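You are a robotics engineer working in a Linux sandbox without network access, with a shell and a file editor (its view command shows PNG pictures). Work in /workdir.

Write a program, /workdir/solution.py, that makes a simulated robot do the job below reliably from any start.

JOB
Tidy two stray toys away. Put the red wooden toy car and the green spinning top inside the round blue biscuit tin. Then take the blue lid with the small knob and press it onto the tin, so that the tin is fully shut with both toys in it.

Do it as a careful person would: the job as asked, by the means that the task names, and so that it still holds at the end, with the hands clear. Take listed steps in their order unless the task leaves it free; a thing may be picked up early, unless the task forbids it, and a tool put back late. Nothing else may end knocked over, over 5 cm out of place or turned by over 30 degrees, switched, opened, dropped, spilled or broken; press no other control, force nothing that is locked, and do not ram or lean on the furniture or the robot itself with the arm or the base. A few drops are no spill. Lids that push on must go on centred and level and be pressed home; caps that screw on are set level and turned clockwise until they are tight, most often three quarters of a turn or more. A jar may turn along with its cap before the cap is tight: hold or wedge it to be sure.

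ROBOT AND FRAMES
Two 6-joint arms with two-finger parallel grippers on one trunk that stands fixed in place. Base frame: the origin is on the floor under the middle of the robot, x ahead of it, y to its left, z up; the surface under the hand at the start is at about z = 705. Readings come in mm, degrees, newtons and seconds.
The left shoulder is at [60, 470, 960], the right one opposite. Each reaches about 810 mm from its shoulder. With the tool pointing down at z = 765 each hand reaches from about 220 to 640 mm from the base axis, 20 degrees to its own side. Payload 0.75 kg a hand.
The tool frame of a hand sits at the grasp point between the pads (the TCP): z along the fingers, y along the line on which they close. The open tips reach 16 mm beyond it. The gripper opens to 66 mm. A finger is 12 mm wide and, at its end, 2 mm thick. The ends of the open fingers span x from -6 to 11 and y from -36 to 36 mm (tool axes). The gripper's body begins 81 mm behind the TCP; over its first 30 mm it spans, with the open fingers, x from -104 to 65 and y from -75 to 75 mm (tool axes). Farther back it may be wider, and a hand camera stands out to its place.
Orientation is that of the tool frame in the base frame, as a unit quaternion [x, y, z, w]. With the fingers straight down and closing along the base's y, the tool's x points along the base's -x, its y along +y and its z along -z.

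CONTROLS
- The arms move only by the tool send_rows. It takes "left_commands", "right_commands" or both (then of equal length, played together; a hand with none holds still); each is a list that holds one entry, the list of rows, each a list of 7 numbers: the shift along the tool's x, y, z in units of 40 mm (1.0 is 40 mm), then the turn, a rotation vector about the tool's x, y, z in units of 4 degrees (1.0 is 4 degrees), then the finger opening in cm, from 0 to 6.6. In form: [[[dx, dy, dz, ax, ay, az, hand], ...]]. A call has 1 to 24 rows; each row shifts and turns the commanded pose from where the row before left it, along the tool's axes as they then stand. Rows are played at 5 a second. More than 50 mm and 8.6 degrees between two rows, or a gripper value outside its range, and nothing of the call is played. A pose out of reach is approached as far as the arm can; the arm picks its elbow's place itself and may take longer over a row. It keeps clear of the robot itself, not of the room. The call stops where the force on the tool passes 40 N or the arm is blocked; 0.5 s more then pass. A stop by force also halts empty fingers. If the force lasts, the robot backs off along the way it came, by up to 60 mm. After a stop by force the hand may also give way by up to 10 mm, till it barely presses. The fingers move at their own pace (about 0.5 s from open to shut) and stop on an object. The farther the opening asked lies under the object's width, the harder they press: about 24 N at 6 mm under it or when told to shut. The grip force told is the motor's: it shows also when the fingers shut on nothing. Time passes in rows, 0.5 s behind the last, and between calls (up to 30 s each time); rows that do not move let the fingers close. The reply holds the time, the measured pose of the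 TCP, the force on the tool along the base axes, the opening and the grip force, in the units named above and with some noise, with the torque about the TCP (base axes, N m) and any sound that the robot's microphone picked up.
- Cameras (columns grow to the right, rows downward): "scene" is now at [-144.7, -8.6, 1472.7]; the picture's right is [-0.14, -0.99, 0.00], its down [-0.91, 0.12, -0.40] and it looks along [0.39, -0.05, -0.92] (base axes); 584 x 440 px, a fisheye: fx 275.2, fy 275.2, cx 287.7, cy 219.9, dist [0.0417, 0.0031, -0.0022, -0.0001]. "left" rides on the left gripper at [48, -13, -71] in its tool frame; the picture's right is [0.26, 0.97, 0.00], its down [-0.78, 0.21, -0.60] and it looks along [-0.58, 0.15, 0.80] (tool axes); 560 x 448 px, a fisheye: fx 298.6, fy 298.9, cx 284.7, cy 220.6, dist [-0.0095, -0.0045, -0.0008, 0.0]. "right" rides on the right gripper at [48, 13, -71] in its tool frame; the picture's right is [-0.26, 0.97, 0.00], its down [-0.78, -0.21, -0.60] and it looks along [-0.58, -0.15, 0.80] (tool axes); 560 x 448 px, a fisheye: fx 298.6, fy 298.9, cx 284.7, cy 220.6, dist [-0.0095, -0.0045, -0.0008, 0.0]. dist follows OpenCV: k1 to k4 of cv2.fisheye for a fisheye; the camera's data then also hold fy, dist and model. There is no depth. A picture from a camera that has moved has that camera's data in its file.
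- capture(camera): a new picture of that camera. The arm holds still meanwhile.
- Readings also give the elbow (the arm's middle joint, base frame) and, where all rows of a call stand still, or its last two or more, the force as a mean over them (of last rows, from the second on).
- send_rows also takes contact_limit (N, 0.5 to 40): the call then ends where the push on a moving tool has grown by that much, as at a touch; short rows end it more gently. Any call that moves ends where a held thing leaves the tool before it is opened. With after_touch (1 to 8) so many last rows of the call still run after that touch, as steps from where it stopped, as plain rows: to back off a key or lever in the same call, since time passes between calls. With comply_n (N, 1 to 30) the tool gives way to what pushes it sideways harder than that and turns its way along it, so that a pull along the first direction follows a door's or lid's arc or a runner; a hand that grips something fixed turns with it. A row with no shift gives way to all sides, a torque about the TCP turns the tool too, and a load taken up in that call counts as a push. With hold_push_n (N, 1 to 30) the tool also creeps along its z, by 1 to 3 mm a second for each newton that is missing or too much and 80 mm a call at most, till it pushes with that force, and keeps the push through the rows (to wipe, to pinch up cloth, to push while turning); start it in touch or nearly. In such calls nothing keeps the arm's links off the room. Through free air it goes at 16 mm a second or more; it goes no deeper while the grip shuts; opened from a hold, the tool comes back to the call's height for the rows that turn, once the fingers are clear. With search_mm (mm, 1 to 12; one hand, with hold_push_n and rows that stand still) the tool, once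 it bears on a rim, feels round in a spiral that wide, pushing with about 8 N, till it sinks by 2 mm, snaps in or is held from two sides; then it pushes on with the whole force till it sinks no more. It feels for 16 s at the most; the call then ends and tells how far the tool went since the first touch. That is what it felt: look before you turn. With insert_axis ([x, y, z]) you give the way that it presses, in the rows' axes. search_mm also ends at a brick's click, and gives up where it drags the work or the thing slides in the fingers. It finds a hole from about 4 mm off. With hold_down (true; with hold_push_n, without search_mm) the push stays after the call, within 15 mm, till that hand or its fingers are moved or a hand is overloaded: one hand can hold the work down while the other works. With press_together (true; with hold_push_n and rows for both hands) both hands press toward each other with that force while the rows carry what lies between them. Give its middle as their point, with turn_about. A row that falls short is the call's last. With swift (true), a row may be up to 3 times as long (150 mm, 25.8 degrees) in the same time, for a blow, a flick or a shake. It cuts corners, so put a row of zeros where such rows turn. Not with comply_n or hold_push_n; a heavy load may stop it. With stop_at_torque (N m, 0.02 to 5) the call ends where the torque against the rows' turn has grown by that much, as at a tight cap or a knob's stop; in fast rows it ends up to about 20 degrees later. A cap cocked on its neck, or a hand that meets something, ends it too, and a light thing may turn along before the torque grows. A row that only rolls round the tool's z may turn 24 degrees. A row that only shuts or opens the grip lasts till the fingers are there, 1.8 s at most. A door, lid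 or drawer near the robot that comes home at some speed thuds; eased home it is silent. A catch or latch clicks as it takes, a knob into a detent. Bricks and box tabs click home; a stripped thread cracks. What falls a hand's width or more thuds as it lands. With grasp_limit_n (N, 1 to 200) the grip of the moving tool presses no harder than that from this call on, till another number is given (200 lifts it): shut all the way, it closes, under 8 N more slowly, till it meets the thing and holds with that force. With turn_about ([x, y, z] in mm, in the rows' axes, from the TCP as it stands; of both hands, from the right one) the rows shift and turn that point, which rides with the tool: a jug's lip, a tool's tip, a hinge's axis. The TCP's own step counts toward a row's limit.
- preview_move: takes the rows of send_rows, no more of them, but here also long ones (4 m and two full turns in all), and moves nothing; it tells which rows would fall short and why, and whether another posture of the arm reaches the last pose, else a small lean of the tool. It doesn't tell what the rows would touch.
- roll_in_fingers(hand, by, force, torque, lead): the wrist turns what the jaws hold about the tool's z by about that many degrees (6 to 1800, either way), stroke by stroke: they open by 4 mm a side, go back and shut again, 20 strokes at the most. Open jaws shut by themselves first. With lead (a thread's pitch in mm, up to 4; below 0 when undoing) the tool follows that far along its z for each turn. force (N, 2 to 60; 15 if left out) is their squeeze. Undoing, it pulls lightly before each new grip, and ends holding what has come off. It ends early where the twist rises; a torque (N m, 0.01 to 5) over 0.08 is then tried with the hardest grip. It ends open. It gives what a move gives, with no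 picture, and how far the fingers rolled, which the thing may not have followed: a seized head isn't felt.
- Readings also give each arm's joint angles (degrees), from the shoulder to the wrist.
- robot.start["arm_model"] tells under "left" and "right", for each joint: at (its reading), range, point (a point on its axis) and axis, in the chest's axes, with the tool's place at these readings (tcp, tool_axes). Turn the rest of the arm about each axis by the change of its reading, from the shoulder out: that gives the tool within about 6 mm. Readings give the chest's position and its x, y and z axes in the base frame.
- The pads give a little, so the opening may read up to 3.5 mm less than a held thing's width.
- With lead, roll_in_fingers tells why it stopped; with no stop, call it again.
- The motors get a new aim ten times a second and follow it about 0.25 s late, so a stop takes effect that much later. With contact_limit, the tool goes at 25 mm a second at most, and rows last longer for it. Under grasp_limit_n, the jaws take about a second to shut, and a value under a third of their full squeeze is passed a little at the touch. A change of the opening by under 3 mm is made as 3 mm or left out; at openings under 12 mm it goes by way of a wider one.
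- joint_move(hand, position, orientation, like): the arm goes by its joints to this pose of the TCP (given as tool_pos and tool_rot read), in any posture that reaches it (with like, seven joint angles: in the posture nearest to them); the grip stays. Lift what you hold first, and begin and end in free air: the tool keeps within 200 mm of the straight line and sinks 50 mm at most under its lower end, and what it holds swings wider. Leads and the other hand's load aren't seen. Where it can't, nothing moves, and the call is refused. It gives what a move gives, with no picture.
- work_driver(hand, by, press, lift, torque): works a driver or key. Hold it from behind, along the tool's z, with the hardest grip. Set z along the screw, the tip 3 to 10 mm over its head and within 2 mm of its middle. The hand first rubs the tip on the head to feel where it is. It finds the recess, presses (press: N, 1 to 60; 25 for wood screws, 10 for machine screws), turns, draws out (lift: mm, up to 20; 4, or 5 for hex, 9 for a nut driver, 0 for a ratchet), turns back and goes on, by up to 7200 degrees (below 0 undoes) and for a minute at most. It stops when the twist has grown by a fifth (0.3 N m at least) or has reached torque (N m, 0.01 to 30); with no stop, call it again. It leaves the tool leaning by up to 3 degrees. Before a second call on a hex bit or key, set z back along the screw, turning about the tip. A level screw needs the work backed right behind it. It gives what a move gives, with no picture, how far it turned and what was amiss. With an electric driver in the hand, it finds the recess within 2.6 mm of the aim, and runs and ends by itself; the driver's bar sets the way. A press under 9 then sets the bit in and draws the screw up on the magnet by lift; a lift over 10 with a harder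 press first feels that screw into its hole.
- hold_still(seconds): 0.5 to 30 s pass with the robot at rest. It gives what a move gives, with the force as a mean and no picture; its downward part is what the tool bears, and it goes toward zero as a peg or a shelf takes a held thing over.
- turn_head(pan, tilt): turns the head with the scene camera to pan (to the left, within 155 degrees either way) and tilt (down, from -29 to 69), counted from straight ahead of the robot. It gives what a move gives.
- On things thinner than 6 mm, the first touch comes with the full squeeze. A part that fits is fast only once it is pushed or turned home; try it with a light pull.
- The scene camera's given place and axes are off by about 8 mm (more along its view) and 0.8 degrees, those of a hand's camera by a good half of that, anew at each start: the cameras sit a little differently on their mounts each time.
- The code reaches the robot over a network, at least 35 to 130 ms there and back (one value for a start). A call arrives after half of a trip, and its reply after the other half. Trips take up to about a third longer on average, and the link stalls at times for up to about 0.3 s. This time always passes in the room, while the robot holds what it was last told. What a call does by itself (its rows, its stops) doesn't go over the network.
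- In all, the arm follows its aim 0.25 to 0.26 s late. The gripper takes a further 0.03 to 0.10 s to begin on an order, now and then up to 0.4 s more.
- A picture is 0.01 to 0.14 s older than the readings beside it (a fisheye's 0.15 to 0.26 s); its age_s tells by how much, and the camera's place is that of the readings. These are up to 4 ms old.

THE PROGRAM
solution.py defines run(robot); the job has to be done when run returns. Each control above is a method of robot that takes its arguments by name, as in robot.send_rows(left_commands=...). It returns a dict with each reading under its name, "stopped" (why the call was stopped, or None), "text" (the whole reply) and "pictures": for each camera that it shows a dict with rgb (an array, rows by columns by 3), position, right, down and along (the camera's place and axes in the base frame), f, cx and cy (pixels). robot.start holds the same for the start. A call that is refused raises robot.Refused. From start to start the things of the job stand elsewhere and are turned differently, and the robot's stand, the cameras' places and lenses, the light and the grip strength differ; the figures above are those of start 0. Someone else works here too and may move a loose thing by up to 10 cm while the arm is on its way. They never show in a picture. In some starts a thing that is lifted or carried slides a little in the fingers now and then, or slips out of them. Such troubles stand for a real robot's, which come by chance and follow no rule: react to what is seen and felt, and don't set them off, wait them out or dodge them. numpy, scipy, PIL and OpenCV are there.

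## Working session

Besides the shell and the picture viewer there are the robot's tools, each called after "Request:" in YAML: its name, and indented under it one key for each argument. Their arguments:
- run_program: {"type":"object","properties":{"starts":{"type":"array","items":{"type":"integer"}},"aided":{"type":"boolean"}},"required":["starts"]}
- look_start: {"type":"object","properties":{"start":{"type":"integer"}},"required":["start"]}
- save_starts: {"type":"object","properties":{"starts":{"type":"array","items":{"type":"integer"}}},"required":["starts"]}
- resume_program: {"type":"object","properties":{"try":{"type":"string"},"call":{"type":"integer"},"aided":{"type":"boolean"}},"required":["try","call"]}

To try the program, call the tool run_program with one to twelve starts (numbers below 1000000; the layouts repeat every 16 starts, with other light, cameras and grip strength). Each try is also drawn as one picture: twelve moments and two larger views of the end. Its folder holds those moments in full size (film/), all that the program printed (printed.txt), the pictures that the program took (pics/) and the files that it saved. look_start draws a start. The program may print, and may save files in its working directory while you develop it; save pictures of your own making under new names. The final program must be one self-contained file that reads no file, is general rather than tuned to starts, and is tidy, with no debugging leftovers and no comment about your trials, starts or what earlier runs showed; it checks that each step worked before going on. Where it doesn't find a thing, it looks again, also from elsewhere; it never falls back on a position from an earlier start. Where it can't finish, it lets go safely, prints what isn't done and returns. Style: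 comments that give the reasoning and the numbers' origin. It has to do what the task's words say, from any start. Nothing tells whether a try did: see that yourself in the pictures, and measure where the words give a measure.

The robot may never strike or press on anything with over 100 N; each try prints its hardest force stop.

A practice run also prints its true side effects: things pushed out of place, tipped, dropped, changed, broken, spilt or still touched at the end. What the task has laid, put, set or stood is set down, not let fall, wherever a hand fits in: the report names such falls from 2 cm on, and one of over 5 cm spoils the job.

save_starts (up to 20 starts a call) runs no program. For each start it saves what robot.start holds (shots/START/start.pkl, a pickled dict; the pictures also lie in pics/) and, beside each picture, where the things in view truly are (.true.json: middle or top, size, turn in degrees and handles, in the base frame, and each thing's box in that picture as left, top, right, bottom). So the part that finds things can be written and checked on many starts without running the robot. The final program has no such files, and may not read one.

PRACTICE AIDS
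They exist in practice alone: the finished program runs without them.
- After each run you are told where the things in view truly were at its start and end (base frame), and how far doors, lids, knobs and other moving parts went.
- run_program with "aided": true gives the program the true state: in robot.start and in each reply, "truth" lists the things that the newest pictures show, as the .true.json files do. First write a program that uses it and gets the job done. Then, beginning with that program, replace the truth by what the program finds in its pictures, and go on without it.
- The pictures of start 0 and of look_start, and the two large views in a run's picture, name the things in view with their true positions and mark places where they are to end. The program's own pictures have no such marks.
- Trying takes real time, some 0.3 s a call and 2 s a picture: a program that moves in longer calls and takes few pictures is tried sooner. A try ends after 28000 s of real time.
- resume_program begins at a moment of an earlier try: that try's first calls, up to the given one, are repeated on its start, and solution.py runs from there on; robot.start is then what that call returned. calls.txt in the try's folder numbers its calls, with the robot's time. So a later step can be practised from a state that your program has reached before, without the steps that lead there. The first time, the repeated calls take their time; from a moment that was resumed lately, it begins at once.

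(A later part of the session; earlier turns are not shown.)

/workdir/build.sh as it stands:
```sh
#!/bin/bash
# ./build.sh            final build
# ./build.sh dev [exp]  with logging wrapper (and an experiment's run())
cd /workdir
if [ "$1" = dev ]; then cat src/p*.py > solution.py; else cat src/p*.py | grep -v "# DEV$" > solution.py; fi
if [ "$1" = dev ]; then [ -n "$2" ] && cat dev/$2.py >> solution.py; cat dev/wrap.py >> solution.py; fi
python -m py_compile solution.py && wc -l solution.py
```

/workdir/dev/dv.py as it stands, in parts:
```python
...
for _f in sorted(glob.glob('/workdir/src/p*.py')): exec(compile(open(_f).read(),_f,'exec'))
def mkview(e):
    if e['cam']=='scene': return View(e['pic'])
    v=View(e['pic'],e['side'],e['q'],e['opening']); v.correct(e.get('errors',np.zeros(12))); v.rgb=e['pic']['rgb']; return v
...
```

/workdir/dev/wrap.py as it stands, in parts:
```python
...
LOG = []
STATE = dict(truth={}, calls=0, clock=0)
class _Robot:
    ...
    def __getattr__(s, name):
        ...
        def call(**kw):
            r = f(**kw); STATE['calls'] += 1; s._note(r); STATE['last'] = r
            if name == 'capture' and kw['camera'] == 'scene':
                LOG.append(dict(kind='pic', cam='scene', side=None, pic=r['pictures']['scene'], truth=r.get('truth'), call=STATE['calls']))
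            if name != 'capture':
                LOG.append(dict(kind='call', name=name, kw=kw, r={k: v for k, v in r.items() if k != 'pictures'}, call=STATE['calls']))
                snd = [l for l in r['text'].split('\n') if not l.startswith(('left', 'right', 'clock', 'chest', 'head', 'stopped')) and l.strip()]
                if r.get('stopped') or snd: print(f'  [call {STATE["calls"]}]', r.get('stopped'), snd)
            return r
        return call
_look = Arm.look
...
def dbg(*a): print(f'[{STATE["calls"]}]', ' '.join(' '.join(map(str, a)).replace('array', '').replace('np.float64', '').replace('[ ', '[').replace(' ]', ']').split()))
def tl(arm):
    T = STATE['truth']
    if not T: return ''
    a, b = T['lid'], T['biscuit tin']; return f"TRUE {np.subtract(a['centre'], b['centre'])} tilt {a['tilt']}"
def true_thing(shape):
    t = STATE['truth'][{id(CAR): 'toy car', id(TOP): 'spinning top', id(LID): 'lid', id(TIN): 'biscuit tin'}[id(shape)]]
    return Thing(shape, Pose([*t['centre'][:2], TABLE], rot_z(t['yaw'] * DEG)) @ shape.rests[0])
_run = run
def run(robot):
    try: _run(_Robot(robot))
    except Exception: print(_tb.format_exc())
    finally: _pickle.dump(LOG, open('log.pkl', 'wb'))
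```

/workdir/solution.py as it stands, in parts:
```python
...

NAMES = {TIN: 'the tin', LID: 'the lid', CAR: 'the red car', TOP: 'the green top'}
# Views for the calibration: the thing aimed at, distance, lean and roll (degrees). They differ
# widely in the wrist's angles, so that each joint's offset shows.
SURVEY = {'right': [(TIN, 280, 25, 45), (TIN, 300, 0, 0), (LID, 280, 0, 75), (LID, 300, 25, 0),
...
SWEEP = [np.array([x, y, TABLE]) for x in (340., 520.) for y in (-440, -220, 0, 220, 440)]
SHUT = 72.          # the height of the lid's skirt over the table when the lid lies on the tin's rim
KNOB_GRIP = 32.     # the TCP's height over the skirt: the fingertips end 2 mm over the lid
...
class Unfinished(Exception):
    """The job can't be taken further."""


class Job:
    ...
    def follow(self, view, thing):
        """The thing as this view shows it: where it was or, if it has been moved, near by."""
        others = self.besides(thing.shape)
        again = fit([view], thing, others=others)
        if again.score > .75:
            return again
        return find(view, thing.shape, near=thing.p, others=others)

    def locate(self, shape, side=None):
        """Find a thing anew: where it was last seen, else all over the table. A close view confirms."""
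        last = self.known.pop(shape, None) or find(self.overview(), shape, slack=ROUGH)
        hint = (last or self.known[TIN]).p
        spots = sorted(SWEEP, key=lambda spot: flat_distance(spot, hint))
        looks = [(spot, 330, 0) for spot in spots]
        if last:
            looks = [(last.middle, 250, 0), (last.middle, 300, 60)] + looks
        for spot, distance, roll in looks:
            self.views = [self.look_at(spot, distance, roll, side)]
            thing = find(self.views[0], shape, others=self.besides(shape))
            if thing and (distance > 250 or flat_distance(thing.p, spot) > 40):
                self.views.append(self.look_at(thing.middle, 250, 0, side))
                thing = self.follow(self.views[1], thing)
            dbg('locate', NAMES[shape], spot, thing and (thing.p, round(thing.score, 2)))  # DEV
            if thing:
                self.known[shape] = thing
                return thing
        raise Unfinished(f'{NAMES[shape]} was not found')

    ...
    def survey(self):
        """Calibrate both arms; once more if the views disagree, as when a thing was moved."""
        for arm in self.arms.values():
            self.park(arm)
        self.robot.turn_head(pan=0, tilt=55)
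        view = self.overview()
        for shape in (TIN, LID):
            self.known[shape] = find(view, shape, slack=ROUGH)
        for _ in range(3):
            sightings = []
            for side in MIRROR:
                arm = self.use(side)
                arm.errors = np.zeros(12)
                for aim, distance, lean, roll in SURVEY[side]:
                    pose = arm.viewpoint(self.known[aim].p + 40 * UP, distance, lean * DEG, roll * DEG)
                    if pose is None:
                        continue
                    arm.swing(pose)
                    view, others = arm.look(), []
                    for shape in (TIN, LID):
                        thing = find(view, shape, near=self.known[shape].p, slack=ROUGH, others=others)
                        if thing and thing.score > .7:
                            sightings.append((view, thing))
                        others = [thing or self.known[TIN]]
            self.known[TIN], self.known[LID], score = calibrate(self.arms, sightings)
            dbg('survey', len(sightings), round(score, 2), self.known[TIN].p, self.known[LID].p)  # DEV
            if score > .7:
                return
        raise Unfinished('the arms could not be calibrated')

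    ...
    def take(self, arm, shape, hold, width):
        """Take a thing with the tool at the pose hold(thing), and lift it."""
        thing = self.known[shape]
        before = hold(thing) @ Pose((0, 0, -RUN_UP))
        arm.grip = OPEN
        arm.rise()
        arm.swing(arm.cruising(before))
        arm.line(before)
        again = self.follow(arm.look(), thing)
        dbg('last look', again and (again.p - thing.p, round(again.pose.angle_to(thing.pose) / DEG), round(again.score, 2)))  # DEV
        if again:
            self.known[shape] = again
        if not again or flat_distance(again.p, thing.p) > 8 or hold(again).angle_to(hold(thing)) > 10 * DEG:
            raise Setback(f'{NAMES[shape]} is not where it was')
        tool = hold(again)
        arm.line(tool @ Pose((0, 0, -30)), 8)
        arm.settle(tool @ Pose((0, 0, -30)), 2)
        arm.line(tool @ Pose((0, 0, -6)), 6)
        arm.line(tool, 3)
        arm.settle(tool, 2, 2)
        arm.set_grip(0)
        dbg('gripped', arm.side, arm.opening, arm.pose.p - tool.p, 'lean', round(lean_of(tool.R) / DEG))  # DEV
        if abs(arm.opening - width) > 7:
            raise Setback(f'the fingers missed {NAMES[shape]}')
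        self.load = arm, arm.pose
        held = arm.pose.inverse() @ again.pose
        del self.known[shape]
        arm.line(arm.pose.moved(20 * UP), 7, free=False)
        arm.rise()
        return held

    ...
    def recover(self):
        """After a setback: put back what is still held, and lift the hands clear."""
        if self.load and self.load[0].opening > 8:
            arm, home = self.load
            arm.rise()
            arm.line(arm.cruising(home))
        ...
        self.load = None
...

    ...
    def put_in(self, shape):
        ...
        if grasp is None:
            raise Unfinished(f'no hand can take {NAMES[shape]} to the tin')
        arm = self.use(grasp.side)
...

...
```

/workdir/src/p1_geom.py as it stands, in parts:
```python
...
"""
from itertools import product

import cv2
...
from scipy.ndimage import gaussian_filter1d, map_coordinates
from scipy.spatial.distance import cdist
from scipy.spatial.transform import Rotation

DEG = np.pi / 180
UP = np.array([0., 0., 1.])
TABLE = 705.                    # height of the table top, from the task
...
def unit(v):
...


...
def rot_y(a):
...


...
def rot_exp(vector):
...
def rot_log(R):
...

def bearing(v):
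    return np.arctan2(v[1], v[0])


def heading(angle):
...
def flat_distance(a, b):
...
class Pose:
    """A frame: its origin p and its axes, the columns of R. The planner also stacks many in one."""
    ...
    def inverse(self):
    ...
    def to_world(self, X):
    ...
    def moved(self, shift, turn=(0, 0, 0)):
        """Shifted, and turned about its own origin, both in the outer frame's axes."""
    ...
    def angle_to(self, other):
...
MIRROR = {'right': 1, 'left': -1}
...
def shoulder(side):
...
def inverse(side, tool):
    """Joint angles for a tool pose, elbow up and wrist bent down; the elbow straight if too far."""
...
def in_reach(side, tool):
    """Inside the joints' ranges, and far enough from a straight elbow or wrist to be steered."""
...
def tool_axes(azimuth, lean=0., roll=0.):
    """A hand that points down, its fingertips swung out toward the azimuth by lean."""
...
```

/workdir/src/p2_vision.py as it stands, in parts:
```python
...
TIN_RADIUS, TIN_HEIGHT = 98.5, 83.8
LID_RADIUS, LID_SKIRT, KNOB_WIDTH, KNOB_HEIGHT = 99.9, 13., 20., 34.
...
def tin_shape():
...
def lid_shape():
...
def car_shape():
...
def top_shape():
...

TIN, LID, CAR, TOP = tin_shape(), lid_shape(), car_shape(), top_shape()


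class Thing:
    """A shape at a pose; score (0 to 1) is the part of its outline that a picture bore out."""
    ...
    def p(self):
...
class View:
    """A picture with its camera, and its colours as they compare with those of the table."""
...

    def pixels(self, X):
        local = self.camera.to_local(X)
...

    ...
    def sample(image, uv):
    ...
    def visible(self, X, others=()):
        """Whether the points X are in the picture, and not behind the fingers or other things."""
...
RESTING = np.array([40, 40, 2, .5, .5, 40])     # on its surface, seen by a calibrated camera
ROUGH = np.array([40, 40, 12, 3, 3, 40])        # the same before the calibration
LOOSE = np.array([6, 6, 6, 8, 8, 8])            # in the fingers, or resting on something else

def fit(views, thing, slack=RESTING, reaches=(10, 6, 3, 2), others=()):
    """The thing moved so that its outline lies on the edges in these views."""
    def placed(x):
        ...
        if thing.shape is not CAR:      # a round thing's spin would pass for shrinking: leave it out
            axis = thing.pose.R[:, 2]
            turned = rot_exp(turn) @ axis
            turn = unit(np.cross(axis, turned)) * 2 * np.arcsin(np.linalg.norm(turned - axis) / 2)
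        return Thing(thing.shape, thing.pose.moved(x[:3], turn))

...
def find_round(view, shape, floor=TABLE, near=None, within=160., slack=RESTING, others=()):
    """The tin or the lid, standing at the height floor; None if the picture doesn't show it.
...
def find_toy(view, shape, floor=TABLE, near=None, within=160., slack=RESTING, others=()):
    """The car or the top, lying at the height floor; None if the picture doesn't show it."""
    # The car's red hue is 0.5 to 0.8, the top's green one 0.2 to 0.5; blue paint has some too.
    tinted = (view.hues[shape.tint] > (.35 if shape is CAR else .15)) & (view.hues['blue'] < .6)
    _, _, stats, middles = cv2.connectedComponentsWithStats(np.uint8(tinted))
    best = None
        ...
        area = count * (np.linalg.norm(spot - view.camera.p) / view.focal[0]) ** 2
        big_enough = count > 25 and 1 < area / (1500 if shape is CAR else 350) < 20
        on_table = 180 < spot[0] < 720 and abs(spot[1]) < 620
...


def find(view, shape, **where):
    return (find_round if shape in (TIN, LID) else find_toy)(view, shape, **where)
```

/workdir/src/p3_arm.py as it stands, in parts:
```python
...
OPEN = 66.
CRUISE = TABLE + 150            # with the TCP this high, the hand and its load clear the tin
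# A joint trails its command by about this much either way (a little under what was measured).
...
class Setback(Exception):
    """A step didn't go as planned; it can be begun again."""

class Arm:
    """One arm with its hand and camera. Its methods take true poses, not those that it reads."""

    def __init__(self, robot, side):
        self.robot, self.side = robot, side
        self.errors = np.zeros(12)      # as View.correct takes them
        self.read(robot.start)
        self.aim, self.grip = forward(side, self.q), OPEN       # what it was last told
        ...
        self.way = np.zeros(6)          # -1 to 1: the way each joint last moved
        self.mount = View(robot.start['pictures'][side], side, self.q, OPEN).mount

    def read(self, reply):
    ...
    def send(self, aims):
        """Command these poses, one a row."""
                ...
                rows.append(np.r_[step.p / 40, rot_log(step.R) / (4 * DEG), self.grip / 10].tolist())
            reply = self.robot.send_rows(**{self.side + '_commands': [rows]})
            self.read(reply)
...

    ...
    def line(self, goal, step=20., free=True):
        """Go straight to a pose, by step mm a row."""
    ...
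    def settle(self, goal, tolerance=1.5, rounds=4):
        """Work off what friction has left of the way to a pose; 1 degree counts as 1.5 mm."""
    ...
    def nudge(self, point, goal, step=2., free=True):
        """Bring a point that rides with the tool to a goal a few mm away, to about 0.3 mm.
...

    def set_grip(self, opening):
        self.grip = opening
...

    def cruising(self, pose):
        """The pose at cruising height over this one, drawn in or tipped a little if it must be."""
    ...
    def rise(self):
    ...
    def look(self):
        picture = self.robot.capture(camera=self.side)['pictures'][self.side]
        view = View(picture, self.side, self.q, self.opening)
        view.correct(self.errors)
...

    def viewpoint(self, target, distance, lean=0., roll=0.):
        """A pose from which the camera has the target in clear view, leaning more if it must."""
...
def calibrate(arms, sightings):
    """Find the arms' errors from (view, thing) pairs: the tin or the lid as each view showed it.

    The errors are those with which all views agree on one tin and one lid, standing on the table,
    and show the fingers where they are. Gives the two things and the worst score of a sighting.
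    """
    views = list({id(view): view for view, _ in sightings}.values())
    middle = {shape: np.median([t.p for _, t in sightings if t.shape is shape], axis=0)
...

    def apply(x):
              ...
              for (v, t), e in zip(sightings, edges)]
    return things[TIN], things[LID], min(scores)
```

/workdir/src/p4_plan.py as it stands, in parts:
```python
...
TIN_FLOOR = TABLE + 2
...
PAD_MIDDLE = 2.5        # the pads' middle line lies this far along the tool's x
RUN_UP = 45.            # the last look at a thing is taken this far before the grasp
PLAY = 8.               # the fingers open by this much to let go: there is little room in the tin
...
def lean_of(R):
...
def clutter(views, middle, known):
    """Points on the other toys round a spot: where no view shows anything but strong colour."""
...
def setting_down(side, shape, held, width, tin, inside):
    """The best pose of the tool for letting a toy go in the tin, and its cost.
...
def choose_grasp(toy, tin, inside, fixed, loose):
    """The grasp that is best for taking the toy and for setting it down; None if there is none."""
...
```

View /workdir/view/a.png

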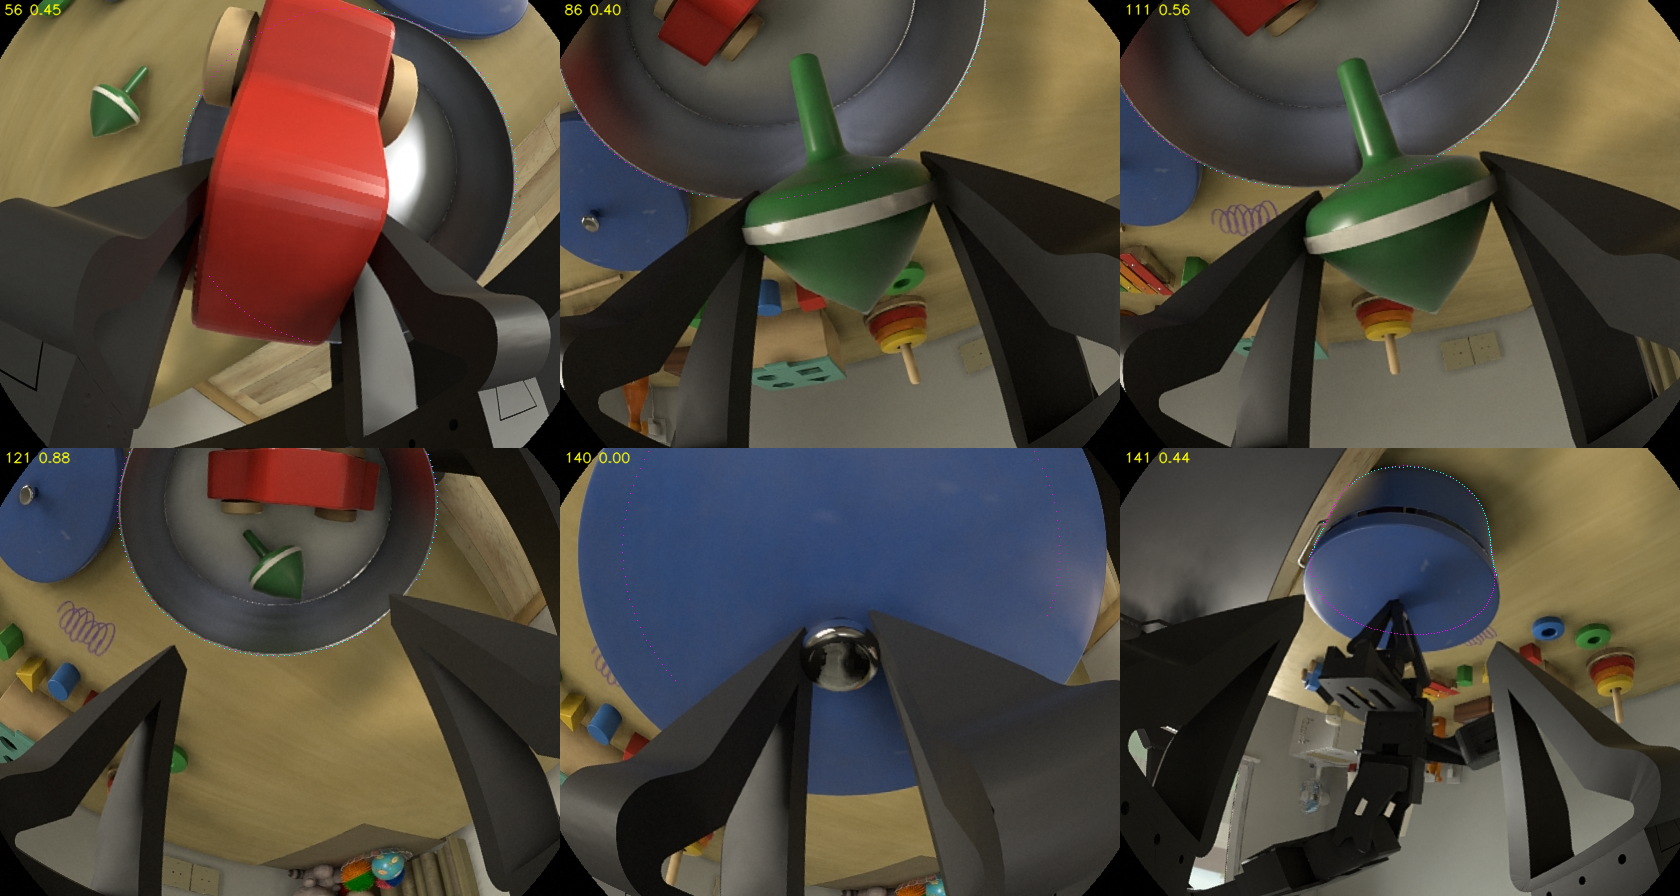

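```bash
cd /workdir && python - <<'EOF'
import re
def sub(path, old, new, count=1):
    s=open(path).read(); assert old in s, (path, old); open(path,'w').write(s.replace(old,new,count))
sub('src/p1_geom.py','from itertools import product\n','import re\nfrom itertools import product\n')
sub('src/p1_geom.py','from scipy.spatial.distance import cdist\n','')
sub('src/p1_geom.py','''def bearing(v):''','''def turn_between(a, b):
    """The least turn, as a rotation vector, that takes the unit vector a to b."""
    return unit(np.cross(a, b)) * 2 * np.arcsin(np.linalg.norm(b - a) / 2)


def bearing(v):''')
sub('src/p2_vision.py','''            axis = thing.pose.R[:, 2]
            turned = rot_exp(turn) @ axis
            turn = unit(np.cross(axis, turned)) * 2 * np.arcsin(np.linalg.norm(turned - axis) / 2)
''','''            turn = turn_between(thing.pose.R[:, 2], rot_exp(turn) @ thing.pose.R[:, 2])
''')
sub('src/p3_arm.py','''class Arm:
''','''class Link:
    """The way to the robot. It notes whether the lid's catch was last heard to snap or to pop."""

    def __init__(self, robot):
        self.robot, self.start, self.latched = robot, robot.start, False

    def call(self, control, **arguments):
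        reply = getattr(self.robot, control)(**arguments)
        for sound in re.findall('snap|pop', str(reply.get('heard'))):
            self.latched = sound == 'snap'
        return reply

    def picture(self, camera):
        return self.call('capture', camera=camera)['pictures'][camera]


class Arm:
''')
sub('src/p3_arm.py','''    def __init__(self, robot, side):
        self.robot, self.side = robot, side''','''    def __init__(self, link, side):
        self.link, self.side = link, side''')
sub('src/p3_arm.py','self.read(robot.start)','self.read(link.start)')
sub('src/p3_arm.py',"View(robot.start['pictures']","View(link.start['pictures']")
sub('src/p3_arm.py',"self.robot.send_rows(**{","self.link.call('send_rows', **{")
sub('src/p3_arm.py','''        picture = self.robot.capture(camera=self.side)['pictures'][self.side]
        view = View(picture, self.side, self.q, self.opening)''','''        view = View(self.link.picture(self.side), self.side, self.q, self.opening)''')
sub('src/p3_arm.py','CRUISE = TABLE + 150 ','CRUISE = TABLE + 170 ')
sub('src/p3_arm.py','''    def set_grip(self, opening):''','''    def lower(self, goal):
        """Go down to a pose in short steps; less far if the hand lags, for its load then rests."""
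        for height in (*np.arange(self.pose.p[2] - goal.p[2] - 8, 2, -8), 0):
            self.line(goal.moved(height * UP), 4, free=False)
            if self.pose.p[2] > goal.p[2] + height + 6:
                break

    def set_grip(self, opening):''')
EOF
cat > src/p5_job.py <<'EOF'


# ---------------------------------------------------------------- the job

NAMES = {TIN: 'the tin', LID: 'the lid', CAR: 'the red car', TOP: 'the green top'}
OTHER = {'left': 'right', 'right': 'left'}
# Views for the calibration: the thing aimed at, distance, lean and roll (degrees). They differ
# widely in the wrist's angles, so that each joint's offset shows.
SURVEY = {'right': [(TIN, 280, 25, 45), (TIN, 300, 0, 0), (LID, 280, 0, 75), (LID, 300, 25, 0),
                    (LID, 280, 0, -75), (TIN, 280, 15, -50)],
          'left': [(TIN, 280, 20, 60), (TIN, 330, 8, 0), (TIN, 280, 30, 10), (TIN, 280, 20, -70),
                   (TIN, 250, 8, -30)]}
# Views aimed at these spots cover all of the table that the arms can reach.
SWEEP = [np.array([x, y, TABLE]) for x in (340., 520.) for y in (-440, -220, 0, 220, 440)]
SHUT = 72.          # the height of the lid's skirt over the table when the lid lies on the tin's rim
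KNOB_GRIP = 32.     # the TCP's height over the skirt: the fingertips end 2 mm over the lid


class Unfinished(Exception):
    """The job can't be taken further."""


class Load:
    """A thing in a hand: its pose there, the width held and the tool's pose where it was taken."""

    def __init__(self, arm, thing, width):
        self.arm, self.shape, self.width, self.home = arm, thing.shape, width, arm.pose
        self.held = arm.pose.inverse() @ thing.pose

    @property
    def thing(self):
        return Thing(self.shape, self.arm.pose @ self.held)

    def measure(self, views):
        """Look how the thing now sits in the fingers; gives the most that a part of it has slid."""
        if self.arm.opening < self.width / 3:
            raise Setback(f'{NAMES[self.shape]} has slipped out')
        before = self.thing
        now = find_held(views, before, self.arm.pose)
        dbg('held', now.p - before.p, rot_log(now.pose.R @ before.pose.R.T) / DEG, round(now.score, 2), self.arm.opening)  # DEV
        if now.score < .3:
            raise Setback(f'{NAMES[self.shape]} sits badly in the fingers')
        self.held = self.arm.pose.inverse() @ now.pose
        return np.linalg.norm(now.skin - before.skin, axis=1).max()


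class Job:
    def __init__(self, robot):
        self.link = Link(robot)
        self.arms = {side: Arm(self.link, side) for side in MIRROR}
        self.out = set(MIRROR)  # the sides whose arms aren't parked
        self.slack = ROUGH      # until the arms are calibrated
        self.known = {}         # each thing where it was last seen or let go
        self.packed = set()     # the toys that were seen in the tin
        self.views = []         # the views of the thing that was last located
        self.load = None

    # ---- keeping the arms out of each other's way

    def park(self, *sides):
        for side in sides:
            if side in self.out:
                self.arms[side].rise()
                self.arms[side].swing(Pose(shoulder(side) + (250, 0, 20), tool_axes(0)))
                self.out.remove(side)

    def use(self, side):
        self.park(OTHER[side])
        self.out.add(side)
        return self.arms[side]

    # ---- finding things

    def besides(self, shape):
        return [thing for thing in self.known.values() if thing.shape is not shape]

    def overview(self):
        self.park(*MIRROR)
        return View(self.link.picture('scene'))

    def look_at(self, spot, distance, roll=0.):
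        """A steep view of a spot from the nearer free hand; None if it can't get there."""
        arm = self.use(OTHER[self.load.arm.side] if self.load else 'left' if spot[1] > 0 else 'right')
        pose = arm.viewpoint(spot, distance, 0, roll * DEG)
        if pose is None:
            return None
        arm.rise()
        arm.swing(arm.cruising(pose))
        return arm.look()

    def follow(self, view, thing):
        """The thing as this view shows it: where it was or, if it has been moved, near by."""
        others = self.besides(thing.shape)
        again = fit([view], thing, self.slack, others=others)
        if again.score > .75:
            return again
        return find(view, thing.shape, near=thing.p, slack=self.slack, others=others)

    def searching(self, shape):
        """Where to look for a thing (spot, distance, roll), the likeliest place first."""
        last = self.known.pop(shape, None)
        if last:
            yield last.middle, 250, 0
        last = find(self.overview(), shape, slack=ROUGH, others=self.besides(shape)) or last
        if last:
            yield from ((last.middle, 300, roll) for roll in (0, 70, -70))
        for spot in sorted(SWEEP, key=lambda spot: flat_distance(spot, last.p if last else (400, 0, 0))):
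            yield spot, 330, 0

    def locate(self, shape):
        """Find a thing anew, and measure it in a close view."""
        for spot, distance, roll in self.searching(shape):
            view = self.look_at(spot, distance, roll)
            thing = view and find(view, shape, slack=self.slack, others=self.besides(shape))
            self.views = [view]
            if thing and (distance > 250 or flat_distance(thing.middle, spot) > 40):
                self.views.append(self.look_at(thing.middle, 250, roll) or view)
                thing = self.follow(self.views[1], thing)
            dbg('locate', NAMES[shape], spot, thing and (thing.middle, round(thing.score, 2)), te(thing))  # DEV
            if thing:
                self.known[shape] = thing
                return thing
        raise Unfinished(f'{NAMES[shape]} was not found')

    def look_into_tin(self):
        """Locate the tin and see which toys lie in it."""
        before = self.known[TIN]
        tin = self.locate(TIN)
        self.packed = set()
        for shape in (CAR, TOP):
            spot = patch_in_tin(self.views[-1], shape, tin)
            if spot is None:
                continue
            self.packed.add(shape)
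            toy = find_toy(self.views[-1], shape, TIN_FLOOR, tin.p, TIN_RADIUS, others=self.besides(shape))
            dbg('in tin', NAMES[shape], spot - tin.p, toy and (toy.middle - tin.p, round(toy.score, 2)))  # DEV
            if toy is None:     # it leans on something: only its place is known
                toy = self.known.get(shape) or Thing(shape, shape.rests[0])
                toy = Thing(shape, toy.pose.moved(spot - toy.middle))
            self.known[shape] = toy

    def survey(self):
        """Find the tin and the lid, and calibrate both arms on them."""
        self.link.call('turn_head', pan=0, tilt=55)
        view = self.overview()
        for shape in NAMES:
            thing = find(view, shape, slack=ROUGH, others=self.besides(shape))
            dbg('scene', NAMES[shape], thing and (thing.middle, round(thing.score, 2)), te(thing))  # DEV
            if thing:
                self.known[shape] = thing
            elif shape in (TIN, LID):
                self.locate(shape)
        sightings = []
        for side in MIRROR:
            arm = self.use(side)
            for aim, distance, lean, roll in SURVEY[side]:
                pose = arm.viewpoint(self.known[aim].p + 40 * UP, distance, lean * DEG, roll * DEG)
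                if pose is None:
                    continue
                arm.swing(pose)
                view, others = arm.look(), []
                for shape in (TIN, LID):
                    thing = find_round(view, shape, near=self.known[shape].p, slack=ROUGH, others=others)
                    if thing and thing.score > .7:
                        sightings.append((view, thing))
                    others = [thing or self.known[TIN]]
        self.known[TIN], self.known[LID] = calibrate(self.arms, sightings)
        dbg('survey', len(sightings), te(self.known[TIN]), te(self.known[LID]))  # DEV
        self.slack = RESTING

    # ---- taking and letting go

    def take(self, arm, shape, hold, width):
        """Take a thing with the tool at the pose hold(thing), and lift it."""
        thing = self.known[shape]
        before = hold(thing) @ Pose((0, 0, -RUN_UP))
        arm.grip = OPEN
        arm.rise()
        arm.swing(arm.cruising(before))
        arm.line(before)
        again = self.follow(arm.look(), thing)
        dbg('last look', again and (again.p - thing.p, round(again.pose.angle_to(thing.pose) / DEG), round(again.score, 2)))  # DEV
        self.known[shape] = again or thing
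        if not again or flat_distance(again.p, thing.p) > 8 or hold(again).angle_to(hold(thing)) > 10 * DEG:
            raise Setback(f'{NAMES[shape]} is not where it was')
        tool = hold(again)
        arm.line(tool @ Pose((0, 0, -30)), 8)
        arm.settle(tool @ Pose((0, 0, -30)), 2)
        arm.line(tool @ Pose((0, 0, -6)), 6)
        arm.line(tool, 3)
        arm.settle(tool, 2, 2)
        arm.set_grip(0)
        dbg('gripped', arm.side, arm.opening, arm.pose.p - tool.p, 'lean', round(lean_of(tool.R) / DEG))  # DEV
        if abs(arm.opening - width) > 7:
            raise Setback(f'the fingers missed {NAMES[shape]}')
        self.load = Load(arm, self.known.pop(shape), width)
        arm.line(arm.pose.moved(20 * UP), 7, free=False)
        arm.rise()
        self.load.measure([arm.look()])
        return self.load

    def let_go(self, arm):
        """Open the fingers a little and lift the hand clear."""
        if self.load and self.load.arm is arm:
            self.known[self.load.shape], self.load = self.load.thing, None
        arm.set_grip(min(OPEN, arm.opening + PLAY + 1))
        arm.line(arm.pose.moved(20 * UP), 7, free=False)
        arm.rise()
        arm.grip = OPEN

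    def recover(self):
        """After a setback: put back what is still held, and lift the hands clear."""
        load = self.load
        if load:
            load.arm.set_grip(0)
            if load.arm.opening < load.width / 3:       # it has fallen: the search begins below the hand
                fallen = load.thing
                self.known[load.shape] = Thing(load.shape, Pose((*fallen.middle[:2], TABLE)))
                self.load = None
            else:
                arm = self.use(load.arm.side)
                arm.rise()
                arm.swing(arm.cruising(load.home), 25)
                arm.line(load.home.moved(30 * UP))
                arm.lower(load.home)
                self.let_go(arm)
        for arm in self.arms.values():
            if arm.pose.p[2] < CRUISE - 10:
                self.let_go(arm)
            arm.grip = OPEN

    # ---- the toys

    def put_in(self, shape):
        """Take a toy and set it down in the tin."""
        toy, tin = self.locate(shape), self.known[TIN]
        if flat_distance(toy.middle, tin.p) < TIN_RADIUS:
            self.packed.add(shape)
            return
        fixed = np.vstack([thing.skin for thing in self.besides(shape)])
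        loose = clutter(self.views, toy.p, list(self.known.values()))
        grasp = choose_grasp(toy, tin, [self.known[other] for other in self.packed], fixed, loose)
        if grasp is None:
            raise Unfinished(f'no hand can take {NAMES[shape]} to the tin')
        load = self.take(self.use(grasp.side), shape, lambda thing: thing.pose @ grasp.tool, grasp.width)
        if not any(self.set_down(load) for _ in range(4)):
            raise Setback(f'{NAMES[shape]} would not stay still over the tin')

    def set_down(self, load):
        """Lower a toy into the tin and let go; False if it slid or the tin was moved on the way."""
        arm, tin = self.use(load.arm.side), self.known[TIN]
        tool, cost = setting_down(arm.side, load.shape, load.held, load.width, tin,
                                  [self.known[other] for other in self.packed])
        dbg('place', round(min(cost, 999)), tool and (round(lean_of(tool.R) / DEG), (tool @ load.held).p - tin.p))  # DEV
        if cost > 100:
            raise Setback(f'there is no way to set {NAMES[load.shape]} down as it is held')
        arm.rise()
        arm.swing(arm.cruising(tool), 25)
        for height in (100, 40):        # just over the rim, and half way down
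            arm.line(tool.moved(height * UP), 12)
            arm.settle(tool.moved(height * UP), 2, 2)
            view = arm.look()
            slid = load.measure([view])
            seen = fit([view], tin, others=[load.thing])
            dbg('tin', seen.p - tin.p, round(seen.score, 2), 'slid', round(slid, 1))  # DEV
            # The toy and the fingers hide over half of the rim.
            if height > TIN_HEIGHT and (seen.score < .22 or flat_distance(seen.p, tin.p) > 5):
                self.look_into_tin()
                return False
            if slid > 7:
                return False
        arm.line(tool.moved(15 * UP), 8)
        arm.lower(tool.moved(-UP))
        dbg('down', arm.pose.p - tool.p, arm.force)  # DEV
        self.let_go(arm)
        return True

    # ---- the lid

    def put_lid_on(self):
        """Take the lid, seat it and press it home; True if it then is seen and heard to be shut."""
        lid, tin = self.locate(LID), self.known[TIN]
        side, lean = knob_grasp(lid, tin)
        arm, watcher = self.use(side), self.arms[OTHER[side]]
        load = self.take(arm, LID, lambda thing: on_knob(side, thing.pose, lean), KNOB_WIDTH)
        if not any(self.hover(load, lean) for _ in range(3)):
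            raise Setback('the tin would not stay still')
        self.seat(load, watcher)

        # The open fingers press on either side of the knob, so that they can't pull the lid off
        # again. Each step adds about 4 N; the last stays short of the robot's stop at 40 N.
        self.known[LID], self.load = load.thing, None
        arm.set_grip(2 * KNOB_WIDTH)
        for _ in range(20):
            dbg('press', (arm.pose @ load.held).p - self.known[TIN].p, arm.force, self.link.latched)  # DEV
            if np.linalg.norm(arm.force) > (20 if self.link.latched else 31):
                break
            arm.send([arm.aim.moved(-2 * UP)] * 2)
        arm.line(arm.pose.moved(20 * UP), 7, free=False)
        arm.rise()
        lid = fit([arm.look(), watcher.look()], Thing(LID, Pose(self.known[TIN].p + SHUT * UP)), LOOSE)
        dbg('end', lid.p - self.known[TIN].p, lid.pose.R[:2, 2] / DEG, round(lid.score, 2), self.link.latched, tl())  # DEV
        level = lean_of(-lid.pose.R) < 2.5 * DEG and lid.p[2] < TABLE + SHUT + 4
        return self.link.latched and level and lid.score > .4

    def hover(self, load, lean):
        """Hold the lid level, 4 mm over the middle of the tin; False if the tin has been moved."""
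        arm, tin = self.use(load.arm.side), self.known[TIN]
        watcher = self.arms[OTHER[arm.side]]

        def over(height):
            R = tool_axes(bearing(tin.p - shoulder(arm.side)), lean)
            R = rot_exp(turn_between(R @ load.held.R[:, 2], UP)) @ R
            return Pose((*tin.p[:2], TABLE + height) - R @ load.held.p, R)

        if not in_reach(arm.side, over(SHUT)):
            raise Setback('the tin is out of reach')
        arm.swing(arm.cruising(over(SHUT)), 25)
        self.out.add(watcher.side)
        watcher.swing(watcher.viewpoint(tin.p + 45 * UP, 350, 28 * DEG))
        for height in (TIN_HEIGHT + 35, TIN_HEIGHT + 14):
            arm.line(over(height), 8)
            arm.settle(over(height))
            views = [arm.look(), watcher.look()]
            load.measure(views)
            seen = fit(views[1:], tin, others=[load.thing])
            dbg('tin', seen.p - tin.p, round(seen.score, 2), te(seen))  # DEV
            if seen.score < .45 or flat_distance(seen.p, tin.p) > 6:
                self.locate(TIN)
                return False
        # The watcher's own error drops out of the offset between the lid and the tin that it sees.
        offset = fit(views[1:], load.thing, np.array([6, 6, .5, .3, .3, .3])).p - seen.p
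        middle = load.thing.p - offset
        dbg('offset', offset, 'kin', load.thing.p - tin.p, tl())  # DEV
        for height in (10, 7, 4, 4):
            arm.nudge(load.held.p, (*middle[:2], TABLE + TIN_HEIGHT + height))
        return True

    def seat(self, load, watcher):
        """Lower the lid until it lies on the rim.

        It goes on only within 2 mm of the middle. Otherwise it cocks: one side drops outside the
        tin and the other rides on the rim, 7 mm or more too high. Eased off and drawn toward its
        high side, it is centred by the side that has dropped.
        """
        arm = load.arm
        for _ in range(6):
            arm.nudge(load.held.p, (*load.thing.p[:2], TABLE + SHUT - 2), free=False)
            load.measure([arm.look(), watcher.look()])
            lid = load.thing
            dbg('low', lid.p - self.known[TIN].p, lid.pose.R[:2, 2] / DEG, arm.force, tl())  # DEV
            if self.link.latched or lid.p[2] < TABLE + SHUT + 4:
                return
            arm.nudge(load.held.p, lid.p + 3 * UP, free=False)
            aside = lid.p + 3 * UP - 3.5 * heading(bearing(lid.pose.R[:, 2]))
            for _ in range(2):
                arm.nudge(load.held.p, aside, 1, free=False)
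        raise Setback('the lid would not go on')

    # ---- the whole

    def advance(self):
        """Do the first step that isn't done; True once the tin is shut."""
        if self.slack is ROUGH:
            self.survey()
        if len(self.packed) < 2:
            self.look_into_tin()
        for shape in (CAR, TOP):
            if shape not in self.packed:
                self.put_in(shape)
                return False
        return self.put_lid_on()

    def work(self):
        """Three rounds do the job if nothing goes wrong; the others are for setbacks."""
        for _ in range(20):
            try:
                self.recover()
                if self.advance():
                    return
            except Setback as setback:
                print(f'Trying again: {setback}.')
        raise Unfinished('too many setbacks')

    def withdraw(self):
        for _ in range(3):
            try:
                self.recover()
                self.park(*MIRROR)
                return
            except Setback:
                continue


def on_knob(side, lid, lean):
    """The tool's pose on the knob of a lid that has this pose."""
    R = tool_axes(bearing(lid.p - shoulder(side)), lean)
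    return Pose(lid.to_world((KNOB_GRIP + 4 * lean) * UP), rot_exp(turn_between(UP, lid.R[:, 2])) @ R)


def knob_grasp(lid, tin):
    """The side and the least lean with which one arm reaches both the lid and the tin's top."""
    for lean, side in product(np.arange(0, 41, 5) * DEG, MIRROR):
        poses = [on_knob(side, pose, lean) for pose in (lid.pose, Pose(tin.p + SHUT * UP))]
        if all(in_reach(side, pose.moved(up * UP + 10 * heading(bearing(pose.p - shoulder(side)))))
               for pose in poses for up in (0, 60)):
            return side, lean
    raise Unfinished('no hand reaches both the lid and the tin')


def run(robot):
    job = Job(robot)
    try:
        job.work()
    except (Unfinished, robot.Refused) as reason:
        undone = [f'{NAMES[toy]} is not in the tin' for toy in (CAR, TOP) if toy not in job.packed]
        print(f'Not done: {", ".join(undone + ["the tin is not shut"])} ({reason}).')
    job.withdraw()
EOF
python - <<'EOF'
def sub(path, old, new, count=1):
    s=open(path).read(); assert old in s, (path, old); open(path,'w').write(s.replace(old,new,count))
sub('/workdir/src/p2_vision.py','''def find(view, shape, **where):
    return (find_round if shape in (TIN, LID) else find_toy)(view, shape, **where)''','''def find(view, shape, **where):
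    """Any of the four things; None if the picture doesn't show it."""
    if shape is not LID:
        return (find_round if shape is TIN else find_toy)(view, shape, **where)
    lid = find_round(view, LID, **where)
    if lid and lid.score > .8 or view.side is None:
        return lid
    # It may also lean against the tin, or lie on it.
    raised = [find_round(view, LID, TABLE + height, **{**where, 'slack': PROPPED}) for height in (35, 78)]
    return max(filter(None, [lid, *raised]), key=lambda thing: thing.score, default=None)


def find_held(views, thing, tool):
    """A thing in the fingers, in which it may have slid along the pads or swung between them."""
    best = Thing(thing.shape, thing.pose)
    for slide, swing in sorted(product((0, 10, 20), (0, -15, 15, -35, 35)), key=lambda c: c[0] + abs(c[1])):
        guess = tool @ Pose((0, 0, slide), rot_y(swing * DEG)) @ tool.inverse() @ thing.pose
        found = fit(views, Thing(thing.shape, guess), LOOSE, (24, 16, 10, 6, 3, 2))
        best = max(best, found, key=lambda t: t.score)
        if best.score > .5:
            break
    return best


def patch_in_tin(view, shape, tin):
    """The middle of a toy's colour in the tin, seen from above; None if there is too little."""
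    steps = np.arange(-96, 97, 2.)
    X = np.array([(x, y, 25) for x in steps for y in steps if np.hypot(x, y) < TIN_RADIUS - 8]) + tin.p
    X = X[view.visible(X, [tin])]
    X = X[view.sample(np.float32(view.tinted(shape)), view.pixels(X)) > .5]
    return X.mean(0) if 4 * len(X) > LEAST_AREA[shape] else None''')
sub('/workdir/src/p2_vision.py','''    # The car's red hue is 0.5 to 0.8, the top's green one 0.2 to 0.5; blue paint has some too.
    tinted = (view.hues[shape.tint] > (.35 if shape is CAR else .15)) & (view.hues['blue'] < .6)
''','''    tinted = view.tinted(shape)
''')
sub('/workdir/src/p2_vision.py','area / (1500 if shape is CAR else 350) < 20','area / LEAST_AREA[shape] < 20')
sub('/workdir/src/p2_vision.py','''TIN, LID, CAR, TOP = tin_shape(), lid_shape(), car_shape(), top_shape()
''','''TIN, LID, CAR, TOP = tin_shape(), lid_shape(), car_shape(), top_shape()
LEAST_AREA = {CAR: 1500, TOP: 350}      # mm^2 of its colour: about a quarter of what a toy shows
''')
sub('/workdir/src/p2_vision.py','''    def pixels(self, X):''','''    def tinted(self, toy):
        """The car's red hue is 0.5 to 0.8, the top's green one 0.2 to 0.5; blue paint has some too."""
        return (self.hues[toy.tint] > (.35 if toy is CAR else .15)) & (self.hues['blue'] < .6)

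    def pixels(self, X):''')
sub('/workdir/src/p2_vision.py','''LOOSE = np.array([6, 6, 6, 8, 8, 8])            # in the fingers, or resting on something else''',
'''PROPPED = np.array([40, 40, 20, 15, 15, 40])    # resting on something else
LOOSE = np.array([6, 6, 6, 8, 8, 8])            # in the fingers''')
sub('/workdir/src/p3_arm.py','''and show the fingers where they are. Gives the two things and the worst score of a sighting.
    """
''','''and show the fingers where they are. Gives the two things.
    """
    counts = [sum(view.side == side for view, _ in sightings) for side in arms]
    if min(counts) < 4 or len({thing.shape for _, thing in sightings}) < 2:
        raise Setback('too few views showed the tin and the lid')
''')
sub('/workdir/src/p3_arm.py','''    return things[TIN], things[LID], min(scores)''','''    dbg('calibration', np.round(sorted(scores)[:3], 2).tolist())  # DEV
    if min(scores) < .7:        # as when one of them was moved in between
        apply(0 * x)
        raise Setback('the views of the tin and the lid disagree')
    return things[TIN], things[LID]''')
s=open('/workdir/dev/wrap.py').read()
s=s.replace('''                snd = [l for l in r['text'].split('\\n') if not l.startswith(('left', 'right', 'clock', 'chest', 'head', 'stopped')) and l.strip()]
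                if r.get('stopped') or snd: print(f'  [call {STATE["calls"]}]', r.get('stopped'), snd)
''','''            if r.get('stopped') or r.get('heard'): print(f'[{STATE["calls"]}] !!', r.get('stopped') or '', r.get('heard') or '')
''')
s=s.replace('def tl(arm):','def tl(*a):')
s=s.replace('def true_thing(shape):','''def te(thing):
    T = STATE['truth']
    if not T or not thing: return ''
    t = T.get({id(CAR): 'toy car', id(TOP): 'spinning top', id(LID): 'lid', id(TIN): 'biscuit tin'}[id(thing.shape)])
    return t and f"err {(thing.middle - t['centre'])[:2]}"
def true_thing(shape):''')
s=s.replace('''def run(robot):
    try: _run(_Robot(robot))
    except Exception: print(_tb.format_exc())
    finally: _pickle.dump(LOG, open('log.pkl', 'wb'))''','''def run(robot):
    import io, contextlib
    out = io.StringIO()
    try:
        with contextlib.redirect_stdout(out):
            try: _run(_Robot(robot))
            except Exception: print(_tb.format_exc())
    finally:
        _pickle.dump(LOG, open('log.pkl', 'wb')); open('dbg.txt', 'w').write(out.getvalue())
        print('\\n'.join(l[:110] for l in out.getvalue().split('\\n') if not l.startswith('[') or '!!' in l or '] end' in l))''')
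open('/workdir/dev/wrap.py','w').write(s)
s=open('/workdir/dev/dv.py').read()
s=s.replace("def mkview(e):","def dbg(*a): print(*a)\ndef te(t): return ''\ndef tl(*a): return ''\ndef mkview(e):")
open('/workdir/dev/dv.py','w').write(s)
EOF
./build.sh dev
```

```text
1526 solution.py
```

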